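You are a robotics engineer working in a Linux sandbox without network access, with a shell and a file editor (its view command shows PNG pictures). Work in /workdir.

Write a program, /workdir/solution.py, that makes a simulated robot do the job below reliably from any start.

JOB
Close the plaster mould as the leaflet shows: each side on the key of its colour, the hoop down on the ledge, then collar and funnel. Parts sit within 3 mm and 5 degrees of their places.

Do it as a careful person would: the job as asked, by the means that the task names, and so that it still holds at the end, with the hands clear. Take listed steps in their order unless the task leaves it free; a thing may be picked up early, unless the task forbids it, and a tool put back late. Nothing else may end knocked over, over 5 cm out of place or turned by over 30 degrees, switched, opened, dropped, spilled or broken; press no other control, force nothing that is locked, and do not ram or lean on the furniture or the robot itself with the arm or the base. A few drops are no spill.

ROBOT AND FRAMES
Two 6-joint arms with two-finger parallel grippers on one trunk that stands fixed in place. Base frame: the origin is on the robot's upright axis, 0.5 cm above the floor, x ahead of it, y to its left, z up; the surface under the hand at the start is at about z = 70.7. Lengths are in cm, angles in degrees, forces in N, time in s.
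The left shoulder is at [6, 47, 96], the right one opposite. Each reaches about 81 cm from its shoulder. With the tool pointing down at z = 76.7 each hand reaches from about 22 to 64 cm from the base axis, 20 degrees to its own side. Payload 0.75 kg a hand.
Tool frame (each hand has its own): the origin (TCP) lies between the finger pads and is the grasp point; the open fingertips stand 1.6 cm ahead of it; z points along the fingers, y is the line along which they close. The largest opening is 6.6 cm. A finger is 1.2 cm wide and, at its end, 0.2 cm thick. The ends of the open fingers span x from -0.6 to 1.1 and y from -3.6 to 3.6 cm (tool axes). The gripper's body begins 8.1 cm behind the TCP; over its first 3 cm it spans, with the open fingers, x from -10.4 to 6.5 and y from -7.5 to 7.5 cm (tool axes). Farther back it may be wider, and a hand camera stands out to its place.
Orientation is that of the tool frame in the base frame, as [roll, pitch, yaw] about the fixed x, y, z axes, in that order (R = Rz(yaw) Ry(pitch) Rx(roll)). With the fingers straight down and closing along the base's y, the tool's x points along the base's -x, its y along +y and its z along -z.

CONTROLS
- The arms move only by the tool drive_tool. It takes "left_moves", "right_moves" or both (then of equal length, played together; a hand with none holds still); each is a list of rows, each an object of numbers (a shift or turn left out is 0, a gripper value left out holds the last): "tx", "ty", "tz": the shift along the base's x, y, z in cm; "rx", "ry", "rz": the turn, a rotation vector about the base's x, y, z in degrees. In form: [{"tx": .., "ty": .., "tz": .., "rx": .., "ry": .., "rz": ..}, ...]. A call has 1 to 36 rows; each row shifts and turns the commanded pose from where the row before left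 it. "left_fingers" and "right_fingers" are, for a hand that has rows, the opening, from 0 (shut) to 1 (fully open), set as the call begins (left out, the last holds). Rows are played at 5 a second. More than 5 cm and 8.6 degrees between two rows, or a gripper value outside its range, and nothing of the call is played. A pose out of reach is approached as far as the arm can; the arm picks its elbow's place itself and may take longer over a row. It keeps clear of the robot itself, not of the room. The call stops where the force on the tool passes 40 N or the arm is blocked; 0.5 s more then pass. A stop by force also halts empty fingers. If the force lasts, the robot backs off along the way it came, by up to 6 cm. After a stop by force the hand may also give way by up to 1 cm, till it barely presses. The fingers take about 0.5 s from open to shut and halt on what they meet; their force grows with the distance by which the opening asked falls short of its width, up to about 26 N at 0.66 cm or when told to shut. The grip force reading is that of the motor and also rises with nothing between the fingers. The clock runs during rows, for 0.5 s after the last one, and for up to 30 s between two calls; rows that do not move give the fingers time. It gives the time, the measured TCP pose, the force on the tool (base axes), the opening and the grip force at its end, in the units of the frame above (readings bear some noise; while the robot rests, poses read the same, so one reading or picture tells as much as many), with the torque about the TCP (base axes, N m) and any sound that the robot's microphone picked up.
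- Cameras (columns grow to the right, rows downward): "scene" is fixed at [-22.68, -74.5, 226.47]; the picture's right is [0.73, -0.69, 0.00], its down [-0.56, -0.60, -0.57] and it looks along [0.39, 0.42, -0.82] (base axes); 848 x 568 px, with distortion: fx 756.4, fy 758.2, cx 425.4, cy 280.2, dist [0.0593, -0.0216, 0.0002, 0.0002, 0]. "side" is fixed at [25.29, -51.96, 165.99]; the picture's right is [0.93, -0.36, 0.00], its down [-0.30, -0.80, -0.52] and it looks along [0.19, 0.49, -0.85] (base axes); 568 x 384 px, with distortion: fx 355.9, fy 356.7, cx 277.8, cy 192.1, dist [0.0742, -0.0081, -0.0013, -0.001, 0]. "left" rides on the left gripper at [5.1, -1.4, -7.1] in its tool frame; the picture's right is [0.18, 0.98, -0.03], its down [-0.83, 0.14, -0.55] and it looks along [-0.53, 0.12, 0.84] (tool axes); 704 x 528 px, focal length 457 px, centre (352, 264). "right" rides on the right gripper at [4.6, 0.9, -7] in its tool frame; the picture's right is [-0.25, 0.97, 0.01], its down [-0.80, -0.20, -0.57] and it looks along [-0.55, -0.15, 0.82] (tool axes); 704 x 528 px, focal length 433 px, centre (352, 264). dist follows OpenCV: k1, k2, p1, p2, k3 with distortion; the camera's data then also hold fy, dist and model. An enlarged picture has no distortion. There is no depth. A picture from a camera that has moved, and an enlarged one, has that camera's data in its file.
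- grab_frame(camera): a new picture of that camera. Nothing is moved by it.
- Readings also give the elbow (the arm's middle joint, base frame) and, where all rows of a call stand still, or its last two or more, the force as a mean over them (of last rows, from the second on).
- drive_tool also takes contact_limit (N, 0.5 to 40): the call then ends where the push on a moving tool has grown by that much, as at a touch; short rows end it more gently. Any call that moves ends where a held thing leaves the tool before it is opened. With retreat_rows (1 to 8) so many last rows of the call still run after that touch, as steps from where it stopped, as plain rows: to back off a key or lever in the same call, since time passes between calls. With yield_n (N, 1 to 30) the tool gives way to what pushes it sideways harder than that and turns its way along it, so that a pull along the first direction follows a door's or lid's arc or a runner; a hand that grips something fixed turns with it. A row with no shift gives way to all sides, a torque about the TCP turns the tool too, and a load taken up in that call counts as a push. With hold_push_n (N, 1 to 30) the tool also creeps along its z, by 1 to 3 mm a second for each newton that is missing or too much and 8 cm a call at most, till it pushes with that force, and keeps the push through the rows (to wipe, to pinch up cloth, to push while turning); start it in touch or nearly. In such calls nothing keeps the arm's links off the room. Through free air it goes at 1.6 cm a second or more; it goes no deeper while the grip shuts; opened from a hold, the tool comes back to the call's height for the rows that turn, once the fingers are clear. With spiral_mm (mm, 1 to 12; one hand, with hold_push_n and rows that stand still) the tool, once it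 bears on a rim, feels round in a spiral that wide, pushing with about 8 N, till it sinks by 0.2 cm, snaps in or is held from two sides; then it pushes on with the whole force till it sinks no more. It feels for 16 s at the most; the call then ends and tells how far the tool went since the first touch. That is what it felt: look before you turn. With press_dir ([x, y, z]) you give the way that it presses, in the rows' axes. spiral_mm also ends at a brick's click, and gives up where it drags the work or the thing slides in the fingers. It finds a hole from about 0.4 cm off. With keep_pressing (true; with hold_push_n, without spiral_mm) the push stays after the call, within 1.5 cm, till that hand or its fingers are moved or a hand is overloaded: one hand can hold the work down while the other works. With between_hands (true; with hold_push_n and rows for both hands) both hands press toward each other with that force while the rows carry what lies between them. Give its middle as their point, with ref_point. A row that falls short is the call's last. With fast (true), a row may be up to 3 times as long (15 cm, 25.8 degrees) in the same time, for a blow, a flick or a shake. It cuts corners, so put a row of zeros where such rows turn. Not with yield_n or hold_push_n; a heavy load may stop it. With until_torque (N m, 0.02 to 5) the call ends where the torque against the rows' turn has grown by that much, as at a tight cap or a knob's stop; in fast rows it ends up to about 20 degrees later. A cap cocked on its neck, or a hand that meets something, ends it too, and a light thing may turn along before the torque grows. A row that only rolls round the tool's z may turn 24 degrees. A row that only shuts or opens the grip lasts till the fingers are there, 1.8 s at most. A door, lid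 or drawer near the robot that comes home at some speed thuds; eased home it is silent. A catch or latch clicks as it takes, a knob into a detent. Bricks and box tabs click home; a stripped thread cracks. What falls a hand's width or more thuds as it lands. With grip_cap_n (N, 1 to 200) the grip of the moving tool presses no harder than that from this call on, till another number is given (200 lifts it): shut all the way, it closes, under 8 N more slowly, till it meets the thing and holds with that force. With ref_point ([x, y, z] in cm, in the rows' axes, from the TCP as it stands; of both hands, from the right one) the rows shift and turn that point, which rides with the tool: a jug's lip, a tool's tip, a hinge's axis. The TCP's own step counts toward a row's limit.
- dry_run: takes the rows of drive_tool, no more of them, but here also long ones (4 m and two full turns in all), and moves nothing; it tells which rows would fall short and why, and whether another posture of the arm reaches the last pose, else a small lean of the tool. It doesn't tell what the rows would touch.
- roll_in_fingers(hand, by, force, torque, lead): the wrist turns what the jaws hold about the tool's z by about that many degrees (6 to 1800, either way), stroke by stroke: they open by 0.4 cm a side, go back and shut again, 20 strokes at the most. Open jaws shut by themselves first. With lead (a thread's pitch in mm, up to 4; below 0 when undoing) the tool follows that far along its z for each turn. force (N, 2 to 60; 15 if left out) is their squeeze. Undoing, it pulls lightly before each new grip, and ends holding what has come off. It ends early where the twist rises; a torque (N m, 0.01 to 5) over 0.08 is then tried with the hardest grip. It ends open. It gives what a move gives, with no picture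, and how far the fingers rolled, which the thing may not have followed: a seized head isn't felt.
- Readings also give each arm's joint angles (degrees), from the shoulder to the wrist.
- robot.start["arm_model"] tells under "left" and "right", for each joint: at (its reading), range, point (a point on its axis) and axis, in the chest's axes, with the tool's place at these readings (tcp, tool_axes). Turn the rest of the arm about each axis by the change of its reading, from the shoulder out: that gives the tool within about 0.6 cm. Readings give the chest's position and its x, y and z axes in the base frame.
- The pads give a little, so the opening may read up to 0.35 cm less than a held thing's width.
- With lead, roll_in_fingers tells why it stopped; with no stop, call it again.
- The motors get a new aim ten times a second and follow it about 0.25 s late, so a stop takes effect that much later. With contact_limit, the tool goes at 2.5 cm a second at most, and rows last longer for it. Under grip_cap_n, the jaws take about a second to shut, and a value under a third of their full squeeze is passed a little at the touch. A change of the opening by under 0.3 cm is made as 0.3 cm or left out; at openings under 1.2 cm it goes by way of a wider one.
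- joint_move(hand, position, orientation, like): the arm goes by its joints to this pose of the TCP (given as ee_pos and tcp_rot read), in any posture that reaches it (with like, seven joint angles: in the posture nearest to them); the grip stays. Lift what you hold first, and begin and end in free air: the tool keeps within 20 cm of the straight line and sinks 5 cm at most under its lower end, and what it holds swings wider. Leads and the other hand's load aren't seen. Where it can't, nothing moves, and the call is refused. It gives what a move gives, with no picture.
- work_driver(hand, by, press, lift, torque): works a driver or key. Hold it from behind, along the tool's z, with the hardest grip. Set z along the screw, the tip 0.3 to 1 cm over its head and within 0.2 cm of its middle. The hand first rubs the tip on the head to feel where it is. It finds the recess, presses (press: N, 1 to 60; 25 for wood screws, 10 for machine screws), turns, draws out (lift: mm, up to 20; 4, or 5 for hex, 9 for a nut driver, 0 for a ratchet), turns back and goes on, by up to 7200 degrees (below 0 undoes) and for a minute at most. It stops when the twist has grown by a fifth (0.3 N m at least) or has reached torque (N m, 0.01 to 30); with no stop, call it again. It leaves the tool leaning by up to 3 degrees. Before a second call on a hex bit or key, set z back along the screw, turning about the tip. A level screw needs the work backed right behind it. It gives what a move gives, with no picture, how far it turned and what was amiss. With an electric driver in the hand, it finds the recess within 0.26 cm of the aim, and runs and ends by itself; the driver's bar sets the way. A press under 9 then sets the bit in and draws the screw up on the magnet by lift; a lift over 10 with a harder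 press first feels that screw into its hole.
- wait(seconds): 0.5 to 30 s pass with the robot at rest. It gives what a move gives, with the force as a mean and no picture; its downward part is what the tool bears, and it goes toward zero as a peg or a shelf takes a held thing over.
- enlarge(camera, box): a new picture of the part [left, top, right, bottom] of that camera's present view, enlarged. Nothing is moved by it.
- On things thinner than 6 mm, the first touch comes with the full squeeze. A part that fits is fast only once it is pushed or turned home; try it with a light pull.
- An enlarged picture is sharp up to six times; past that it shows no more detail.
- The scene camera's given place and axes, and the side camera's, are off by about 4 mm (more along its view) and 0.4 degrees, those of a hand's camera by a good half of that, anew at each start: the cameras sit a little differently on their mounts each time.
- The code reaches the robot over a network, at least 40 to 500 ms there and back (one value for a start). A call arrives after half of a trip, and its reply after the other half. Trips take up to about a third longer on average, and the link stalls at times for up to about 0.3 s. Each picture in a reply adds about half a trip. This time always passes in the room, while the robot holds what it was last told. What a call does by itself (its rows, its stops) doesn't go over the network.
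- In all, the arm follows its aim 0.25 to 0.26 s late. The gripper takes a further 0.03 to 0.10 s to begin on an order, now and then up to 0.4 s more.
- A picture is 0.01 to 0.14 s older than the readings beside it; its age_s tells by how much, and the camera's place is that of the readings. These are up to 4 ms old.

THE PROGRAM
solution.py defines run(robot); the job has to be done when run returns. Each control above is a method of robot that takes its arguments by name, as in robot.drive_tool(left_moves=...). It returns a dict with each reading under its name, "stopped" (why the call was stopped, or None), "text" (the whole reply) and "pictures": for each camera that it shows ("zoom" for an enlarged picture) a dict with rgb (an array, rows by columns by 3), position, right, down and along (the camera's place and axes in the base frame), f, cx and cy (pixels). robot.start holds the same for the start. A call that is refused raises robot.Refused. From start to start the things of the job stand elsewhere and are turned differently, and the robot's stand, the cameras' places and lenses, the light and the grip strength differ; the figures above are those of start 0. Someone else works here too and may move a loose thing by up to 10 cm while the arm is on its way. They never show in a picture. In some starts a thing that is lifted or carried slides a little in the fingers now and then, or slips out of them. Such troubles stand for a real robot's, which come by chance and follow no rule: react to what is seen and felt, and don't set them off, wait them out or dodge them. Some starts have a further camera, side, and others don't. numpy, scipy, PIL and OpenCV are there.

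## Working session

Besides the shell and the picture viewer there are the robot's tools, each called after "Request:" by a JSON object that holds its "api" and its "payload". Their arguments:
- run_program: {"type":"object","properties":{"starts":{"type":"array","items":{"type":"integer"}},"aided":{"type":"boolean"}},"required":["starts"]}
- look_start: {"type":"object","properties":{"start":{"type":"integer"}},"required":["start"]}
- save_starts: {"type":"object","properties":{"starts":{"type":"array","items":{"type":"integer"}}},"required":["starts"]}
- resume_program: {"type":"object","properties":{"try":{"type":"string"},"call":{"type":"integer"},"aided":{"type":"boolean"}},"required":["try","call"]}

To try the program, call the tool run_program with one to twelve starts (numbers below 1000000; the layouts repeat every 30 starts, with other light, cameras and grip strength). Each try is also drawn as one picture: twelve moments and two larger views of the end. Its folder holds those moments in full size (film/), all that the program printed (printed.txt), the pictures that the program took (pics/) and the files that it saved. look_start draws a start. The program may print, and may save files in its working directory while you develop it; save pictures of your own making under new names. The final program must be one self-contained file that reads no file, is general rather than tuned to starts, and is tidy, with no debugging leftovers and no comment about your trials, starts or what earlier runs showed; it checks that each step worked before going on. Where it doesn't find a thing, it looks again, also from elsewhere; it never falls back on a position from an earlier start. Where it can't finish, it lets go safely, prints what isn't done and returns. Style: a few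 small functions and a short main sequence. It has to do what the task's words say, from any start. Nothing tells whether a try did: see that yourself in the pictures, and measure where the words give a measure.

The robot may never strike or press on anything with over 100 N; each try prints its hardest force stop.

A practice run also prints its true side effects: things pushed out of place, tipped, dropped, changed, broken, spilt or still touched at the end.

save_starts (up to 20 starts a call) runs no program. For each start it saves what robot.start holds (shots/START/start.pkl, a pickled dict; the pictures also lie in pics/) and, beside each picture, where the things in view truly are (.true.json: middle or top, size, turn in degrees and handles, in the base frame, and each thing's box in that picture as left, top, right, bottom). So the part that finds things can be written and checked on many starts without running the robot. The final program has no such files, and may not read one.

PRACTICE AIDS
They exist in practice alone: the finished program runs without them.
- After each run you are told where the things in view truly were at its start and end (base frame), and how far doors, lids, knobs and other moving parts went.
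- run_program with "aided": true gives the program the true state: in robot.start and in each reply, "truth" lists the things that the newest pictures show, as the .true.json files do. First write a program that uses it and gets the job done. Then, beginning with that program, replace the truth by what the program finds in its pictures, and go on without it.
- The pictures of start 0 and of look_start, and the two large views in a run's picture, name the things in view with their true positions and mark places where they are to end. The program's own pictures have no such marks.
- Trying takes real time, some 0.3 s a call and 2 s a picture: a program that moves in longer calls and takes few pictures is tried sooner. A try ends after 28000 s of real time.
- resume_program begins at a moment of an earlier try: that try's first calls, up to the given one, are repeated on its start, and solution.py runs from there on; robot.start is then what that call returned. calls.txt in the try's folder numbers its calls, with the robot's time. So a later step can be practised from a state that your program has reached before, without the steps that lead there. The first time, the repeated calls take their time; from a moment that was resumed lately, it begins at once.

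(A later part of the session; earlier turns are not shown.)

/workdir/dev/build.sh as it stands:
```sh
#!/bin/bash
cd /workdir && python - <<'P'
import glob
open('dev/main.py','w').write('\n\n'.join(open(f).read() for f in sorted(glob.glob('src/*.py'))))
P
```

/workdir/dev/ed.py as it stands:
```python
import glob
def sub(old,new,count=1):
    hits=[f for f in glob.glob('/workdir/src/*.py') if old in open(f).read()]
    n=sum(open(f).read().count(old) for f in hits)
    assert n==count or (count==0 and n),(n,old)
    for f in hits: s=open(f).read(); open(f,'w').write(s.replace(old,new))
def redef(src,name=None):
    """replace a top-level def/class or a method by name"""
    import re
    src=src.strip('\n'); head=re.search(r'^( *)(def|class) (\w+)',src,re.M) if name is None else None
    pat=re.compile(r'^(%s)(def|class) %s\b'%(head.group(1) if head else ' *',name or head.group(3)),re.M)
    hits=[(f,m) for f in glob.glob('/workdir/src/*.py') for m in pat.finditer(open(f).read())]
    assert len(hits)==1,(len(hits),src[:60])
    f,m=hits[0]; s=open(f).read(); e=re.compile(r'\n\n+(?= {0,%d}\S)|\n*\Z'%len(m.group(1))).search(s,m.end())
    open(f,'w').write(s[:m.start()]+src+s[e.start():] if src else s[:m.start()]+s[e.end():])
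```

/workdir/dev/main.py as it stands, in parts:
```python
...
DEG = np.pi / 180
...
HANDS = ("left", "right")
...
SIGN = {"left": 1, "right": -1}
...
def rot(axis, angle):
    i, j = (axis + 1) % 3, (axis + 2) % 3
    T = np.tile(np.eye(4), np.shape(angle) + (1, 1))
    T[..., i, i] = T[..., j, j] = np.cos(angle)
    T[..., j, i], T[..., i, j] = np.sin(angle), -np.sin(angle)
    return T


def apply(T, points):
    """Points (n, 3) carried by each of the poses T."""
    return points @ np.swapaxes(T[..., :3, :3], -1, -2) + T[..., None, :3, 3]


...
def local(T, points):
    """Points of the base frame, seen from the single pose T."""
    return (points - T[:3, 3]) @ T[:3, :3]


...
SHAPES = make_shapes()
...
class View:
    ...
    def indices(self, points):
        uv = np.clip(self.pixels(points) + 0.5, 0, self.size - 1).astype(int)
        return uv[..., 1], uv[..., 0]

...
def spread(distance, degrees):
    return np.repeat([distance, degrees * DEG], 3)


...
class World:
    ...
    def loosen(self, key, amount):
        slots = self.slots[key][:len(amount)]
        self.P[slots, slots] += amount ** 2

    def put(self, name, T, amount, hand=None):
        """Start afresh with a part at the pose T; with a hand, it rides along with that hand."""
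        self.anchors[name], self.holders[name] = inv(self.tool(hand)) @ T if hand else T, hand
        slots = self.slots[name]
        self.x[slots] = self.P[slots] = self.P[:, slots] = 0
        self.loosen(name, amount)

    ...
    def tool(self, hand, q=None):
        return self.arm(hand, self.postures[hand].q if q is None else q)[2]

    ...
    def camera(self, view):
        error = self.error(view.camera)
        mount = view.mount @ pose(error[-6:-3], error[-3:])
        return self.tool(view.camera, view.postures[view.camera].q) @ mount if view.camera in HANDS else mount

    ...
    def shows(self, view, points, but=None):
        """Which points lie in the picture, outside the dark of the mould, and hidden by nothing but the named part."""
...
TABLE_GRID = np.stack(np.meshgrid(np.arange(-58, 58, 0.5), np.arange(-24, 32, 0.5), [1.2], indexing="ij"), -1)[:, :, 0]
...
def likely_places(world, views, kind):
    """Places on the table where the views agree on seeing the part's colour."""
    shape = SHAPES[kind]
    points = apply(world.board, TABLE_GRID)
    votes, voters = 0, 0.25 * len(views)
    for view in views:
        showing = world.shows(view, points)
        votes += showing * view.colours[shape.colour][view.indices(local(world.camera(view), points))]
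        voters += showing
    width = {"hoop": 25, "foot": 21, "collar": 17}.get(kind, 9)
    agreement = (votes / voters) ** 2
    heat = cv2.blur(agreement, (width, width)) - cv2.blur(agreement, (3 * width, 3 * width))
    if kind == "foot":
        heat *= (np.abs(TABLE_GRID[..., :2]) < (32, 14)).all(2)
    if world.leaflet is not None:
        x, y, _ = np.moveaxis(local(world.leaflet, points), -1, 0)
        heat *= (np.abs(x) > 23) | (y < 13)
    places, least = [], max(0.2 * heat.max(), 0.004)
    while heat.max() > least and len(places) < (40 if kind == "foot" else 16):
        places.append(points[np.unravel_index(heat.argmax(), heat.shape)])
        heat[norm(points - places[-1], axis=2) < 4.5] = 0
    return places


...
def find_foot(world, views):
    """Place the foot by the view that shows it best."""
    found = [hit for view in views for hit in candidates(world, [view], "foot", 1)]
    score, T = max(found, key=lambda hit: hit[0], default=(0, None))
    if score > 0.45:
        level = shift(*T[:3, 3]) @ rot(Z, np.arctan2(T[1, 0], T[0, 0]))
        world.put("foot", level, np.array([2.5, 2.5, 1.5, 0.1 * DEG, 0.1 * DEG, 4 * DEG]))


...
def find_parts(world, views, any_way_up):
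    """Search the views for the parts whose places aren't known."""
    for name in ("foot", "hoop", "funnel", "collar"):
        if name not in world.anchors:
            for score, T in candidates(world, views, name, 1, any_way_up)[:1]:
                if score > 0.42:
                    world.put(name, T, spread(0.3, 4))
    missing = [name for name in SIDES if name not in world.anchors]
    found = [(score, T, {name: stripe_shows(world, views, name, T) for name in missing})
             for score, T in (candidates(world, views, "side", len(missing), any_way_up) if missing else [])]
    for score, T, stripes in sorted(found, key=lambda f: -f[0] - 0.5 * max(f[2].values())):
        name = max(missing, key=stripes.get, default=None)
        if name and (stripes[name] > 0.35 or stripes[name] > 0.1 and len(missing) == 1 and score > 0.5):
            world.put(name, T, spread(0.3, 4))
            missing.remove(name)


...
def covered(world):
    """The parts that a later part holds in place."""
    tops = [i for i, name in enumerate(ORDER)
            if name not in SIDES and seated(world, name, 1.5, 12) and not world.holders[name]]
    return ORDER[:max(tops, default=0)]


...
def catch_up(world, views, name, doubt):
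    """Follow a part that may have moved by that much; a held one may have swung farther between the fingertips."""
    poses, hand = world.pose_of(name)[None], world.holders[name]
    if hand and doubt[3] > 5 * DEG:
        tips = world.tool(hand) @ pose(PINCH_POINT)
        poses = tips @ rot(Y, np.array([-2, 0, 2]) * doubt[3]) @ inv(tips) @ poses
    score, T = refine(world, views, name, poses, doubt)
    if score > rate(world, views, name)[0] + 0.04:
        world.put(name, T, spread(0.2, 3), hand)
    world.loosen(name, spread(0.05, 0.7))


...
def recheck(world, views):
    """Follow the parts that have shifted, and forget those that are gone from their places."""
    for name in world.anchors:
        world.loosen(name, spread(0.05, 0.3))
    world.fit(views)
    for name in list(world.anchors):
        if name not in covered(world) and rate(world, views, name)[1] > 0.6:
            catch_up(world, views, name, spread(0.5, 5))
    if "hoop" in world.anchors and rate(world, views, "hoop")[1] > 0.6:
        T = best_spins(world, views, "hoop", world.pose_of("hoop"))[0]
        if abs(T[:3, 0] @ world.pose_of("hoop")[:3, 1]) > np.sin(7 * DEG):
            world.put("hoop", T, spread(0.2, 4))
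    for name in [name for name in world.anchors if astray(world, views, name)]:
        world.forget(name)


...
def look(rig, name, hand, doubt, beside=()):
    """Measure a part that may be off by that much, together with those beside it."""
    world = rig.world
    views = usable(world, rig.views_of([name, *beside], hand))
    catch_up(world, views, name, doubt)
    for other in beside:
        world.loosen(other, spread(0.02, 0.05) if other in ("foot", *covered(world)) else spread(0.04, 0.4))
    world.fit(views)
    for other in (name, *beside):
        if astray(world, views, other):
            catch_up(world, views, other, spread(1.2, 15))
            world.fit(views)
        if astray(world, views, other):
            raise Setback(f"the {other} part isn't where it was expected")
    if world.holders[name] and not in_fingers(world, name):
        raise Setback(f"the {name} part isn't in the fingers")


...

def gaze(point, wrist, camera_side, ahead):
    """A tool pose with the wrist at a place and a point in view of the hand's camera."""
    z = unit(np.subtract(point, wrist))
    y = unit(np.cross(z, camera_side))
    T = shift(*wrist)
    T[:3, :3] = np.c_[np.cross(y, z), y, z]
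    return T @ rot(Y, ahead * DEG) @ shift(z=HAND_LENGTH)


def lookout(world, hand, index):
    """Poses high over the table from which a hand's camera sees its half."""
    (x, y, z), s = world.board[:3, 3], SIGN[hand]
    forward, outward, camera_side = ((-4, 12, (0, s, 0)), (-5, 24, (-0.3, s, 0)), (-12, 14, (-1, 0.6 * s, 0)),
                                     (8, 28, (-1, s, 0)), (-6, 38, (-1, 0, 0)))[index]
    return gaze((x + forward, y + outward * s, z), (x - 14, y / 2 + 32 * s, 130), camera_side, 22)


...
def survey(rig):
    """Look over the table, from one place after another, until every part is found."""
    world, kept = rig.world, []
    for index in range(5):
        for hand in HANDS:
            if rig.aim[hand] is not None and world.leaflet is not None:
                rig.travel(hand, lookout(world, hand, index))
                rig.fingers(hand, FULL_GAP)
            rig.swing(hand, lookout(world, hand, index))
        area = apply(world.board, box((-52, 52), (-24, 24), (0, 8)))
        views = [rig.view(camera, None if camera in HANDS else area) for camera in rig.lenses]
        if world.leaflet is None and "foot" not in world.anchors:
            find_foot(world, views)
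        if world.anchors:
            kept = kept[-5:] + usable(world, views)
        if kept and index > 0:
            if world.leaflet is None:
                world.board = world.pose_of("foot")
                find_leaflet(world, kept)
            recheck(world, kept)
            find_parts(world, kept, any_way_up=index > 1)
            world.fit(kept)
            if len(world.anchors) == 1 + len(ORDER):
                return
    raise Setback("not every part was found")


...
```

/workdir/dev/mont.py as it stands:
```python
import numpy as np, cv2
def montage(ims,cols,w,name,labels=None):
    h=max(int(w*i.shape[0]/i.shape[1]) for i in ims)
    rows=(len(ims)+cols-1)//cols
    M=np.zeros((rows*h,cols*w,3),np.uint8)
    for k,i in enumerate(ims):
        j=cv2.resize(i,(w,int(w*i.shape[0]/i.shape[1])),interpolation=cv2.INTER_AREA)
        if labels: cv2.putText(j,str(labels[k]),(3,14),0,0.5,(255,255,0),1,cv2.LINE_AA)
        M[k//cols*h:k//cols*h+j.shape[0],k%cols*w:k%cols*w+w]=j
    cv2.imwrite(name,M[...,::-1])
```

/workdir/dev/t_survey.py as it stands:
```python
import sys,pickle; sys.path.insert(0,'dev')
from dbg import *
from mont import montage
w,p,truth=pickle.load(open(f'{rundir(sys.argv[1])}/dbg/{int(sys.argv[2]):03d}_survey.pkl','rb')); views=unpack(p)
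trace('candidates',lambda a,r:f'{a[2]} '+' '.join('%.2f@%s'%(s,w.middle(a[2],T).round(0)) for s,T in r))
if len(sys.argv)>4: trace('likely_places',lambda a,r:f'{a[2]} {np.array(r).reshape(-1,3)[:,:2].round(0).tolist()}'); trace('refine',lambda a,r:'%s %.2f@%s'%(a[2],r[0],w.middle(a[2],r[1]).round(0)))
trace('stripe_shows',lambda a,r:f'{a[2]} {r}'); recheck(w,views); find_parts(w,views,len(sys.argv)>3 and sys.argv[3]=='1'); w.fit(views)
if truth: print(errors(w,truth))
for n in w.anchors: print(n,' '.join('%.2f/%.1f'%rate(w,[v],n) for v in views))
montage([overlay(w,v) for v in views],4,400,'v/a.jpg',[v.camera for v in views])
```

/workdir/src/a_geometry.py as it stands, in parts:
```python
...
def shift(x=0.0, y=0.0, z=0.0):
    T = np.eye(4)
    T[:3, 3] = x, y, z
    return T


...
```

```bash
cd /workdir; export OMP_NUM_THREADS=1 OPENBLAS_NUM_THREADS=1; cp dev/main.py dev/main_024.py; cat > /tmp/e.py <<'E'
import sys; sys.path.insert(0,'dev')
from ed import *
redef('''
def lookout(world, hand, index):
    """Poses high over the table from which a hand's camera sees the foot and most of what is around it."""
    (x, y, z), s = world.board[:3, 3], SIGN[hand]
    back, wide, high, forward, outward, roll = LOOKOUTS[index]
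    return gaze((x + forward, y + outward * s, z), (x - back, y / 2 + wide * s, high), (roll, s, 0), 22)
''')
sub('''def gaze(point,''','''LOOKOUTS = (  # the wrist: back from the foot, aside, height; the aim: beyond the foot, aside; the camera's roll
    (14, 32, 130, -4, 12, 0), (20, 51, 127, -14, 22, 0.1), (30, 24, 135, -4, -2, 0.5), (14, 32, 130, -5, 24, -0.3),
    (30, 37, 122, -7, 5, 0.45))


def gaze(point,''')
sub("    for index in range(5):\n        for hand in HANDS:","    for index in range(len(LOOKOUTS)):\n        for hand in HANDS:")
sub('''    """Places on the table where the views agree on seeing the part's colour."""
    shape = SHAPES[kind]
    points = apply(world.board, TABLE_GRID)
    votes, voters = 0, 0.25 * len(views)
    for view in views:
        showing = world.shows(view, points)
        votes += showing * view.colours[shape.colour][view.indices(local(world.camera(view), points))]
''','''    """Places on the table where the views agree on seeing the part's colour, other than on known parts."""
    shape = SHAPES[kind]
    points = apply(world.board, TABLE_GRID)
    votes, voters = 0, min(0.25 * len(views), 1)
    for view in views:
        C = world.camera(view)
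        rays = points - C[:3, 3]
        showing = world.shows(view, points - rays / rays[..., 2:])
        votes += showing * view.colours[shape.colour][view.indices(local(C, points))]
''')
sub('''    for score, T, stripes in sorted(found, key=lambda f: -f[0] - 0.5 * max(f[2].values())):
        name = max(missing, key=stripes.get, default=None)
        if name and (stripes[name] > 0.35 or stripes[name] > 0.1 and len(missing) == 1 and score > 0.5):
''','''    for score, T, stripes in sorted(found, key=lambda f: (max(f[2].values()) <= 0.35, -f[0] - 0.5 * max(f[2].values()))):
        name = max(missing, key=stripes.get, default=None)
        if name and (stripes[name] > 0.35 or stripes[name] > 0.1 and len(missing) == 1 and score > 0.6):
''')
sub('''    def put(self, name, T, amount, hand=None):''','''    def jog(self, name, amount):
        """Allow for a part having been pushed by that much; the foot can only slide."""
        self.loosen(name, amount * ((1, 1, 0.3, 0, 0, 1) if name == "foot" else 1))

    def put(self, name, T, amount, hand=None):''')
sub("    world.loosen(name, spread(0.05, 0.7))","    world.jog(name, spread(0.05, 0.7))")
sub("        world.loosen(name, spread(0.05, 0.3))","        world.jog(name, spread(0.05, 0.3))")
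sub('''        world.loosen(other, spread(0.02, 0.05) if other in ("foot", *covered(world)) else spread(0.04, 0.4))''','''        world.jog(other, spread(0.02, 0.1) if other in ("foot", *covered(world)) else spread(0.04, 0.4))''')
E
python /tmp/e.py; grep -n '"foot"' src/*.py | cut -c1-170
```

```text
src/a_geometry.py:254:    shapes["foot"] = Shape("plaster", [(0.01, 0), (7, 0), (7, FOOT_TOP), (2.733, FOOT_TOP), (2.664, 2.981),
src/c_world.py:14:         **{name: spread(1, 10) for name in ("foot",) + ORDER}}
src/c_world.py:41:        self.loosen(name, amount * ((1, 1, 0.3, 0, 0, 1) if name == "foot" else 1))
src/c_world.py:93:        if "foot" in self.anchors:
src/c_world.py:94:            x, y, z = local(self.pose_of("foot"), flat).T / self.scale
src/c_world.py:233:        if kind in ("foot", "hoop") and share == 1 and len(poses) > 1:
src/c_world.py:265:YAW_STEPS = {"side": np.arange(0, 360, 15), "foot": np.arange(-10, 11, 10), "hoop": np.arange(0, 180, 30),
src/c_world.py:283:    return kind == "foot" or abs(gap) < 0.9 and (z < 8 or np.hypot(x, y) < 9)
src/c_world.py:297:    width = {"hoop": 25, "foot": 21, "collar": 17}.get(kind, 9)
src/c_world.py:300:    if kind == "foot":
src/c_world.py:306:    while heat.max() > least and len(places) < (40 if kind == "foot" else 16):
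src/c_world.py:316:    if any_way_up and kind != "foot":
src/c_world.py:351:    found = [hit for view in views for hit in candidates(world, [view], "foot", 1)]
src/c_world.py:355:        world.put("foot", level, np.array([2.5, 2.5, 1.5, 0.1 * DEG, 0.1 * DEG, 4 * DEG]))
src/c_world.py:375:    for name in ("foot", "hoop", "funnel", "collar"):
src/d_plan.py:233:    return world.pose_of("foot") @ shift(z=(SIDE_BASE + height) * world.scale) @ rot(Z, SEAT_BEARING.get(name, 0) * DEG)
src/d_plan.py:252:    if not {"foot", name} <= world.anchors.keys():
src/e_rig.py:189:    in_mould = name != "foot" and seated(world, name, 0.5, 6)
src/e_rig.py:224:        world.jog(other, spread(0.02, 0.1) if other in ("foot", *covered(world)) else spread(0.04, 0.4))
src/e_rig.py:284:        if world.leaflet is None and "foot" not in world.anchors:
src/e_rig.py:290:                world.board = world.pose_of("foot")
src/f_job.py:5:    return ("foot",) + ORDER[:ORDER.index(name)]
```

```bash
cd /workdir; export OMP_NUM_THREADS=1 OPENBLAS_NUM_THREADS=1; cat > /tmp/e.py <<'E'
import sys; sys.path.insert(0,'dev')
from ed import *
sub("(1, 1, 0.3, 0, 0, 1)","(1, 1, 0.6, 0.03, 0.03, 1)")
sub("the foot can only slide","the foot stays level")
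redef('''
    def put(self, name, T, amount, hand=None):
        """Start afresh with a part at the pose T; with a hand, it rides along with that hand."""
        if name == "foot":
            T = shift(*T[:3, 3]) @ rot(Z, np.arctan2(T[1, 0], T[0, 0]))
        self.anchors[name], self.holders[name] = inv(self.tool(hand)) @ T if hand else T, hand
        slots = self.slots[name]
        self.x[slots] = self.P[slots] = self.P[:, slots] = 0
        self.jog(name, amount)
''')
sub('''        level = shift(*T[:3, 3]) @ rot(Z, np.arctan2(T[1, 0], T[0, 0]))
        world.put("foot", level, np.array([2.5, 2.5, 1.5, 0.1 * DEG, 0.1 * DEG, 4 * DEG]))
''','''        world.put("foot", T, spread(2.5, 4))
''')
E
python /tmp/e.py; dev/build.sh; (python dev/t_survey.py 024_start247 12 0 | grep -v stripe_ | tail -10; python dev/t_survey.py 024_start247 531 1 | grep -v stripe_| grep "cand\|green\|red") > /tmp/a.txt & (python dev/t_survey.py 024_start247 139 0 v | grep "likely\|cand\|green"; python dev/t_survey.py 022_start216 83 0 | grep cand;  python dev/t_survey.py 022_start210 195 0 | grep "cand\|stripe"; python dev/t_survey.py 022_start216 545 0 | grep cand) ; wait; cat /tmp/a.txt; rm -rf runs/0[01]*/pics runs/0[01]*/film
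```

```text
refine green 0.23@[ 32. -42.  74.]
likely_places side [[54.0, 13.0], [70.0, -16.0], [69.0, -4.0], [51.0, -18.0], [54.0, -21.0], [69.0, 33.0], [45.0, 51.0], [73.0, -12.0], [64.0, 52.0], [58.0, 10.0], [70.0, -8.0], [70.0, 11.0], [44.0, 17.0], [45.0, 9.0], [53.0, 25.0], [67.0, -19.0]]
candidates side 
candidates funnel 0.66@[ 49. -36.  75.]
candidates side 0.74@[ 38. -29.  73.]
candidates side 0.72@[55. 13. 73.]
stripe_shows green 0.9360013802846273
candidates collar 0.65@[56.  1. 84.]
candidates collar 0.74@[62. -6. 73.] 0.30@[36. 26. 73.]
candidates side 0.83@[36. 26. 73.] 0.80@[64. 38. 76.] 0.70@[ 49. -10.  76.] 0.61@[65.  9. 76.] 0.50@[ 38. -41.  75.]
foot 0.73/1.0 0.75/1.0 0.74/1.0
hoop 0.65/0.4 0.73/0.3 0.75/1.0
funnel 0.76/1.0 0.52/1.0 0.53/0.6
collar 0.72/1.0 0.75/1.0 0.73/1.0
black 0.71/0.2 0.83/0.7 0.78/0.6
red 0.81/1.0 0.77/1.0 0.74/1.0
blue 0.80/1.0 0.53/1.0 0.38/1.0
green 0.72/0.5 0.89/1.0 0.88/0.7
candidates side 0.64@[36. 26. 73.] 0.33@[56. 19. 77.]
red 0.82/1.0 0.64/0.5 0.81/1.0 0.67/1.0 0.80/1.0 0.00/0.0 0.87/1.0 0.64/1.0 0.81/1.0
green 0.00/0.0 0.00/0.0 0.00/0.0 0.00/0.0 0.00/0.0 0.85/0.8 0.77/0.5 0.00/0.0 0.00/0.0
```

Request:
{"api": "run_program", "payload": {"starts": [277,228,229,230,233,235,236,238]}}

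```text
start 277: the program ran to its end; ended at 678 s after 417 calls; force stops 0; side effects: none; picture: runs/025_start277/film.png
truly, at the start (base frame, cm): red-striped mould side middle [48.4, -10.2, 76.5], turned -90.0 degrees; blue-striped mould side middle [64.4, 8.6, 76.5], turned 80.0 degrees; green-striped mould side middle [35.8, 25.8, 73.3], turned -61.0 degrees; black-striped mould side middle [63.4, 37.9, 76.5], turned -122.0 degrees; mould hoop middle [41.1, 37.2, 73.0], turned 123.0 degrees; mould collar middle [62.0, -6.5, 73.7], turned -75.0 degrees; slip funnel middle [58.7, -23.8, 74.2], turned -70.0 degrees; mould foot middle [57.7, 19.0, 74.0], turned -85.0 degrees; grey project board middle [57.7, 19.0, 71.9], turned -85.0 degrees
truly, at the end (base frame, cm): red-striped mould side middle [60.9, 16.3, 79.0], turned -40.0 degrees; blue-striped mould side middle [60.5, 22.2, 79.0], turned 50.0 degrees; green-striped mould side middle [54.5, 21.6, 79.0], turned 140.0 degrees; black-striped mould side middle [55.0, 15.7, 79.0], turned -131.0 degrees; mould hoop middle [57.8, 18.9, 79.2], turned 5.0 degrees; mould collar middle [57.8, 18.9, 83.8], turned -39.0 degrees; slip funnel middle [57.8, 18.9, 86.5], turned -73.0 degrees; mould foot middle [57.7, 19.0, 74.0], turned -85.0 degrees; grey project board middle [57.7, 19.0, 71.9], turned -85.0 degrees
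truly, parts that move: middle desk unit top drawer slides from 0 (shut) to 313 (open) mm: 0 at the start, 0 to 0 on the way, 0 at the end; middle desk unit second drawer slides from 0 (shut) to 313 (open) mm: 34.6 at the start, 34.6 to 34.6 on the way, 34.6 at the end; middle desk unit third drawer slides from 0 (shut) to 313 (open) mm: 0 at the start, 0 to 0 on the way, 0 at the end; middle desk unit fourth drawer slides from 0 (shut) to 313 (open) mm: 0 at the start, 0 to 0 on the way, 0 at the end
Setback: the left arm didn't get there: stopped in row 6 (left hand): the held thing left the tool; the commanded pose is now the measured one
The mould is closed.
calls 417 pics 226 real 1422 cpu 219 setbacks 2

start 228: the program ran to its end; ended at 493 s after 311 calls; force stops 0; side effects: none; picture: runs/025_start228/film.png
truly, at the start (base frame, cm): red-striped mould side middle [55.4, -31.1, 76.3], turned 58.0 degrees; blue-striped mould side middle [39.9, 7.0, 76.3], turned 130.0 degrees; green-striped mould side middle [43.7, 21.5, 76.3], turned -5.0 degrees; black-striped mould side middle [56.5, -9.6, 76.3], turned -20.0 degrees; mould hoop middle [45.3, 39.1, 73.1], turned 40.0 degrees; mould collar middle [60.4, -21.9, 73.5], turned 3.0 degrees; slip funnel middle [45.8, -39.0, 73.9], turned -179.0 degrees; mould foot middle [52.6, 4.3, 73.8], turned -88.0 degrees; grey project board middle [52.6, 4.3, 71.7], turned -88.0 degrees
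truly, at the end (base frame, cm): red-striped mould side middle [55.6, 1.4, 78.8], turned -43.0 degrees; blue-striped mould side middle [55.4, 7.3, 78.8], turned 46.0 degrees; green-striped mould side middle [49.7, 7.1, 78.8], turned 137.0 degrees; black-striped mould side middle [49.7, 1.3, 78.8], turned -134.0 degrees; mould hoop middle [52.6, 4.2, 78.9], turned 1.0 degrees; mould collar middle [52.7, 4.4, 83.4], turned 46.0 degrees; slip funnel middle [52.6, 4.4, 86.1], turned 110.0 degrees; mould foot middle [52.6, 4.3, 73.8], turned -89.0 degrees; grey project board middle [52.6, 4.3, 71.7], turned -88.0 degrees
truly, parts that move: middle desk unit top drawer slides from 0 (shut) to 313 (open) mm: 0 at the start, 0 to 0 on the way, 0 at the end; middle desk unit second drawer slides from 0 (shut) to 313 (open) mm: 55.3 at the start, 55.3 to 55.3 on the way, 55.3 at the end; left desk unit top drawer slides from 0 (shut) to 313 (open) mm: 28.9 at the start, 28.9 to 28.9 on the way, 28.9 at the end; left desk unit second drawer slides from 0 (shut) to 313 (open) mm: 28.8 at the start, 28.8 to 28.8 on the way, 28.8 at the end; left desk unit third drawer slides from 0 (shut) to 313 (open) mm: 0 at the start, 0 to 0 on the way, 0 at the end
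The mould is closed.
calls 311 pics 179 real 1116 cpu 130 setbacks 0

start 229: the program ran to its end; ended at 428 s after 307 calls; force stops 0; side effects: none; picture: runs/025_start229/film.png
truly, at the start (base frame, cm): red-striped mould side middle [50.0, -11.2, 76.4], turned -63.0 degrees; blue-striped mould side middle [40.6, 0.1, 73.3], turned 82.0 degrees; green-striped mould side middle [51.7, -17.7, 76.4], turned 150.0 degrees; black-striped mould side middle [50.2, 18.9, 76.4], turned 94.0 degrees; mould hoop middle [53.8, 37.6, 73.3], turned 128.0 degrees; mould collar middle [63.6, -18.3, 73.7], turned -100.0 degrees; slip funnel middle [53.6, -31.1, 75.2], turned -176.0 degrees; mould foot middle [58.7, 3.7, 74.0], turned -88.0 degrees; grey project board middle [58.7, 3.7, 71.9], turned -88.0 degrees; middle desk unit top drawer middle [53.5, 4.0, 60.5], slid to 0.0 (shut 0.0, open 31.3)
truly, at the end (base frame, cm): red-striped mould side middle [61.5, 0.9, 78.9], turned -43.0 degrees; blue-striped mould side middle [61.5, 6.5, 78.9], turned 45.0 degrees; green-striped mould side middle [55.7, 6.5, 78.9], turned 137.0 degrees; black-striped mould side middle [55.8, 0.7, 78.9], turned -134.0 degrees; mould hoop middle [58.6, 3.7, 79.0], turned 1.0 degrees; mould collar middle [58.7, 3.7, 83.5], turned -38.0 degrees; slip funnel middle [58.6, 3.7, 86.2], turned -179.0 degrees; mould foot middle [58.6, 3.6, 74.0], turned -88.0 degrees; grey project board middle [58.7, 3.7, 71.9], turned -88.0 degrees
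truly, parts that move: middle desk unit top drawer slides from 0 (shut) to 313 (open) mm: 0 at the start, 0 to 0 on the way, 0 at the end; middle desk unit second drawer slides from 0 (shut) to 313 (open) mm: 45 at the start, 45 to 45 on the way, 45 at the end; middle desk unit third drawer slides from 0 (shut) to 313 (open) mm: 47.9 at the start, 47.9 to 47.9 on the way, 47.9 at the end; left desk unit top drawer slides from 0 (shut) to 313 (open) mm: 0 at the start, 0 to 0 on the way, 0 at the end; left desk unit second drawer slides from 0 (shut) to 313 (open) mm: 61.7 at the start, 61.7 to 61.7 on the way, 61.7 at the end
The mould is closed.
calls 307 pics 171 real 1029 cpu 117 setbacks 0

start 230: the program ran to its end; ended at 520 s after 342 calls; force stops 0; side effects: none; picture: runs/025_start230/film.png
truly, at the start (base frame, cm): red-striped mould side middle [56.5, -16.1, 76.4], turned -131.0 degrees; blue-striped mould side middle [40.1, -11.1, 76.4], turned -9.0 degrees; green-striped mould side middle [73.0, 20.9, 73.1], turned -135.0 degrees; black-striped mould side middle [55.6, 8.6, 76.4], turned 14.0 degrees; mould hoop middle [50.4, 25.6, 73.2], turned 126.0 degrees; mould collar middle [54.6, -25.7, 73.6], turned -34.0 degrees; slip funnel middle [40.1, -41.4, 74.5], turned -53.0 degrees; mould foot middle [50.6, -2.0, 73.9], turned -94.0 degrees; grey project board middle [50.6, -2.0, 71.8], turned -94.0 degrees; leaflet middle [75.8, -13.0, 84.5], turned -95.0 degrees; middle desk unit top drawer middle [45.5, -1.1, 60.3], slid to 0.0 (shut 0.0, open 31.3)
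truly, at the end (base frame, cm): red-striped mould side middle [53.3, -5.2, 78.8], turned -49.0 degrees; blue-striped mould side middle [53.8, 0.6, 78.8], turned 40.0 degrees; green-striped mould side middle [48.0, 1.2, 78.8], turned 130.0 degrees; black-striped mould side middle [47.6, -4.7, 78.8], turned -139.0 degrees; mould hoop middle [50.6, -2.1, 79.0], turned -5.0 degrees; mould collar middle [50.6, -1.9, 83.5], turned 9.0 degrees; slip funnel middle [50.5, -1.9, 86.2], turned 44.0 degrees; mould foot middle [50.6, -2.0, 73.9], turned -94.0 degrees; grey project board middle [50.6, -2.0, 71.8], turned -94.0 degrees
truly, parts that move: middle desk unit top drawer slides from 0 (shut) to 313 (open) mm: 0 at the start, 0 to 0 on the way, 0 at the end; middle desk unit second drawer slides from 0 (shut) to 313 (open) mm: 0 at the start, 0 to 0 on the way, 0 at the end; middle desk unit third drawer slides from 0 (shut) to 313 (open) mm: 0 at the start, 0 to 0 on the way, 0 at the end; middle desk unit fourth drawer slides from 0 (shut) to 313 (open) mm: 0 at the start, 0 to 0 on the way, 0 at the end
The mould is closed.
calls 342 pics 195 real 1191 cpu 149 setbacks 0

start 233: the program ran to its end; ended at 603 s after 377 calls; force stops 0; side effects: none; picture: runs/025_start233/film.png
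truly, at the start (base frame, cm): red-striped mould side middle [42.1, -22.0, 75.9], turned -131.0 degrees; blue-striped mould side middle [51.9, -18.8, 75.9], turned -88.0 degrees; green-striped mould side middle [34.0, 0.2, 75.9], turned 19.0 degrees; black-striped mould side middle [39.5, 16.5, 75.9], turned -170.0 degrees; mould hoop middle [35.9, 32.0, 72.6], turned -175.0 degrees; mould collar middle [51.7, -27.2, 73.0], turned -117.0 degrees; slip funnel middle [49.0, -44.9, 73.5], turned -147.0 degrees; mould foot middle [46.0, -3.6, 73.4], turned -83.0 degrees; grey project board middle [46.0, -3.6, 71.2], turned -83.0 degrees; leaflet middle [69.9, 3.1, 83.9], turned -88.0 degrees; middle desk unit top drawer middle [40.9, -3.7, 59.7], slid to 0.0 (shut 0.0, open 31.3)
truly, at the end (base frame, cm): red-striped mould side middle [49.5, -6.3, 78.4], turned -38.0 degrees; blue-striped mould side middle [48.7, -0.3, 78.4], turned 52.0 degrees; green-striped mould side middle [42.7, -0.9, 78.4], turned 142.0 degrees; black-striped mould side middle [43.4, -7.0, 78.4], turned -129.0 degrees; mould hoop middle [46.1, -3.6, 78.6], turned -174.0 degrees; mould collar middle [46.0, -3.6, 83.3], turned -102.0 degrees; slip funnel middle [46.0, -3.6, 86.1], turned 96.0 degrees; mould foot middle [46.0, -3.6, 73.4], turned -83.0 degrees; grey project board middle [46.0, -3.6, 71.2], turned -83.0 degrees
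truly, parts that move: middle desk unit top drawer slides from 0 (shut) to 313 (open) mm: 0 at the start, 0 to 0 on the way, 0 at the end; middle desk unit second drawer slides from 0 (shut) to 313 (open) mm: 0 at the start, 0 to 0 on the way, 0 at the end; middle desk unit third drawer slides from 0 (shut) to 313 (open) mm: 0 at the start, 0 to 0 on the way, 0 at the end; middle desk unit fourth drawer slides from 0 (shut) to 313 (open) mm: 0 at the start, 0 to 0 on the way, 0 at the end; left desk unit top drawer slides from 0 (shut) to 313 (open) mm: 46.9 at the start, 46.9 to 46.9 on the way, 46.9 at the end
Setback: the left arm didn't get there: stopped in row 4 (left hand): the held thing left the tool; the commanded pose is now the measured one
The mould is closed.
calls 377 pics 201 real 1368 cpu 152 setbacks 2

start 235: the program ran to its end; ended at 677 s after 394 calls; force stops 0; side effects: none; picture: runs/025_start235/film.png
truly, at the start (base frame, cm): red-striped mould side middle [52.0, 14.9, 76.3], turned 118.0 degrees; blue-striped mould side middle [41.2, 13.8, 76.3], turned 162.0 degrees; green-striped mould side middle [36.6, -8.9, 76.3], turned -124.0 degrees; black-striped mould side middle [53.8, -41.7, 73.0], turned -88.0 degrees; mould hoop middle [40.3, 37.7, 73.2], turned -161.0 degrees; mould collar middle [51.6, -21.7, 73.6], turned -176.0 degrees; slip funnel middle [32.8, -32.3, 74.6], turned -85.0 degrees; mould foot middle [47.8, 2.4, 73.9], turned -87.0 degrees; grey project board middle [47.8, 2.4, 71.8], turned -87.0 degrees; leaflet middle [72.6, -7.6, 84.6], turned -87.0 degrees; middle desk unit top drawer middle [37.2, 2.4, 60.4], slid to 5.5 (shut 0.0, open 31.3)
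truly, at the end (base frame, cm): red-striped mould side middle [50.8, -0.3, 78.7], turned -41.0 degrees; blue-striped mould side middle [50.5, 5.4, 78.7], turned 48.0 degrees; green-striped mould side middle [44.9, 5.1, 78.7], turned 136.0 degrees; black-striped mould side middle [45.1, -0.6, 78.7], turned -132.0 degrees; mould hoop middle [47.8, 2.3, 78.8], turned -177.0 degrees; mould collar middle [47.9, 2.4, 83.3], turned 142.0 degrees; slip funnel middle [47.8, 2.5, 85.9], turned 69.0 degrees; mould foot middle [47.9, 2.4, 73.9], turned -87.0 degrees; grey project board middle [47.8, 2.4, 71.8], turned -87.0 degrees
truly, parts that move: middle desk unit top drawer slides from 0 (shut) to 313 (open) mm: 55 at the start, 55 to 55 on the way, 55 at the end; left desk unit top drawer slides from 0 (shut) to 313 (open) mm: 0 at the start, 0 to 0 on the way, 0 at the end; left desk unit second drawer slides from 0 (shut) to 313 (open) mm: 0 at the start, 0 to 0 on the way, 0 at the end; left desk unit third drawer slides from 0 (shut) to 313 (open) mm: 0 at the start, 0 to 0 on the way, 0 at the end
Setback: the right arm didn't get there: stopped in row 6 (right hand): the held thing left the tool; the commanded pose is now the measured one
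The mould is closed.
calls 394 pics 219 real 1456 cpu 172 setbacks 2

start 236: the program ran to its end; ended at 599 s after 386 calls; force stops 0; side effects: none; picture: runs/025_start236/film.png
truly, at the start (base frame, cm): red-striped mould side middle [61.3, 4.3, 76.5], turned 99.0 degrees; blue-striped mould side middle [46.6, -18.7, 76.5], turned -10.0 degrees; green-striped mould side middle [37.8, 10.8, 73.3], turned -61.0 degrees; black-striped mould side middle [61.9, -22.5, 76.5], turned -170.0 degrees; mould hoop middle [57.3, 27.7, 73.3], turned 131.0 degrees; mould collar middle [58.5, -34.1, 73.7], turned -127.0 degrees; slip funnel middle [47.1, -44.2, 75.2], turned -5.0 degrees; mould foot middle [56.4, -9.1, 74.1], turned -95.0 degrees; grey project board middle [56.4, -9.1, 71.9], turned -95.0 degrees
truly, at the end (base frame, cm): red-striped mould side middle [59.1, -12.2, 79.0], turned -49.0 degrees; blue-striped mould side middle [59.6, -6.4, 79.0], turned 40.0 degrees; green-striped mould side middle [53.8, -5.9, 79.0], turned 131.0 degrees; black-striped mould side middle [53.3, -11.7, 79.0], turned -140.0 degrees; mould hoop middle [56.3, -9.0, 79.1], turned 176.0 degrees; mould collar middle [56.3, -9.0, 83.7], turned -114.0 degrees; slip funnel middle [56.4, -9.0, 86.4], turned 155.0 degrees; mould foot middle [56.4, -9.1, 74.1], turned -95.0 degrees; grey project board middle [56.4, -9.1, 71.9], turned -95.0 degrees
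truly, parts that move: middle desk unit second drawer slides from 0 (shut) to 313 (open) mm: 0 at the start, 0 to 0 on the way, 0 at the end; middle desk unit third drawer slides from 0 (shut) to 313 (open) mm: 55.7 at the start, 55.7 to 55.7 on the way, 55.7 at the end; middle desk unit top drawer slides from 0 (shut) to 313 (open) mm: 0 at the start, 0 to 0 on the way, 0 at the end
The mould is closed.
calls 386 pics 215 real 1366 cpu 167 setbacks 0

start 238: the program ran to its end; ended at 526 s after 385 calls; force stops 0; side effects: none; picture: runs/025_start238/film.png
truly, at the start (base frame, cm): red-striped mould side middle [49.7, -20.7, 75.7], turned -163.0 degrees; blue-striped mould side middle [68.2, 15.2, 75.7], turned -90.0 degrees; green-striped mould side middle [48.7, 10.9, 75.7], turned -1.0 degrees; black-striped mould side middle [62.4, -16.1, 75.7], turned 64.0 degrees; mould hoop middle [64.6, 35.3, 72.4], turned 154.0 degrees; mould collar middle [61.3, -38.5, 72.9], turned 91.0 degrees; slip funnel middle [47.7, -36.3, 74.4], turned 133.0 degrees; mould foot middle [60.0, -2.7, 73.2], turned -95.0 degrees
truly, at the end (base frame, cm): red-striped mould side middle [62.8, -5.9, 78.2], turned -49.0 degrees; blue-striped mould side middle [63.2, -0.1, 78.2], turned 41.0 degrees; green-striped mould side middle [57.4, 0.5, 78.2], turned 130.0 degrees; black-striped mould side middle [56.9, -5.4, 78.2], turned -139.0 degrees; mould hoop middle [60.2, -2.7, 78.3], turned -5.0 degrees; mould collar middle [60.0, -2.8, 82.9], turned 73.0 degrees; slip funnel middle [59.9, -2.8, 85.7], turned 58.0 degrees; mould foot middle [60.0, -2.7, 73.2], turned -94.0 degrees; grey project board middle [60.0, -2.7, 71.0], turned -95.0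 degrees
truly, parts that move: middle desk unit top drawer slides from 0 (shut) to 313 (open) mm: 0 at the start, 0 to 0 on the way, 0 at the end; middle desk unit second drawer slides from 0 (shut) to 313 (open) mm: 45.3 at the start, 45.3 to 45.3 on the way, 45.3 at the end; middle desk unit third drawer slides from 0 (shut) to 313 (open) mm: 41.3 at the start, 41.3 to 41.3 on the way, 41.3 at the end; middle desk unit fourth drawer slides from 0 (shut) to 313 (open) mm: 27.7 at the start, 27.7 to 27.7 on the way, 27.7 at the end; left desk unit top drawer slides from 0 (shut) to 313 (open) mm: 0 at the start, 0 to 0 on the way, 0 at the end; left desk unit second drawer slides from 0 (shut) to 313 (open) mm: 0 at the start, 0 to 0 on the way, 0 at the end
The mould is closed.
calls 385 pics 223 real 1186 cpu 165 setbacks 0
```

```bash
cd /workdir && ls && cat dev/build.sh && cat solution.py && wc -l src/*.py dev/main.py
```

```text
dev
pics
runs
shots
solution.py
src
start0
survey.py
v
#!/bin/bash
cd /workdir && python - <<'P'
import glob
open('dev/main.py','w').write('\n\n'.join(open(f).read() for f in sorted(glob.glob('src/*.py'))))
P
import sys,os
os.environ['OMP_NUM_THREADS']=os.environ['OPENBLAS_NUM_THREADS']='1'
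sys.path.insert(0,'/workdir/dev')
from wrap import run
   311 src/a_geometry.py
    81 src/b_views.py
   388 src/c_world.py
   429 src/d_plan.py
   297 src/e_rig.py
   210 src/f_job.py
  1726 dev/main.py
  3442 total
```

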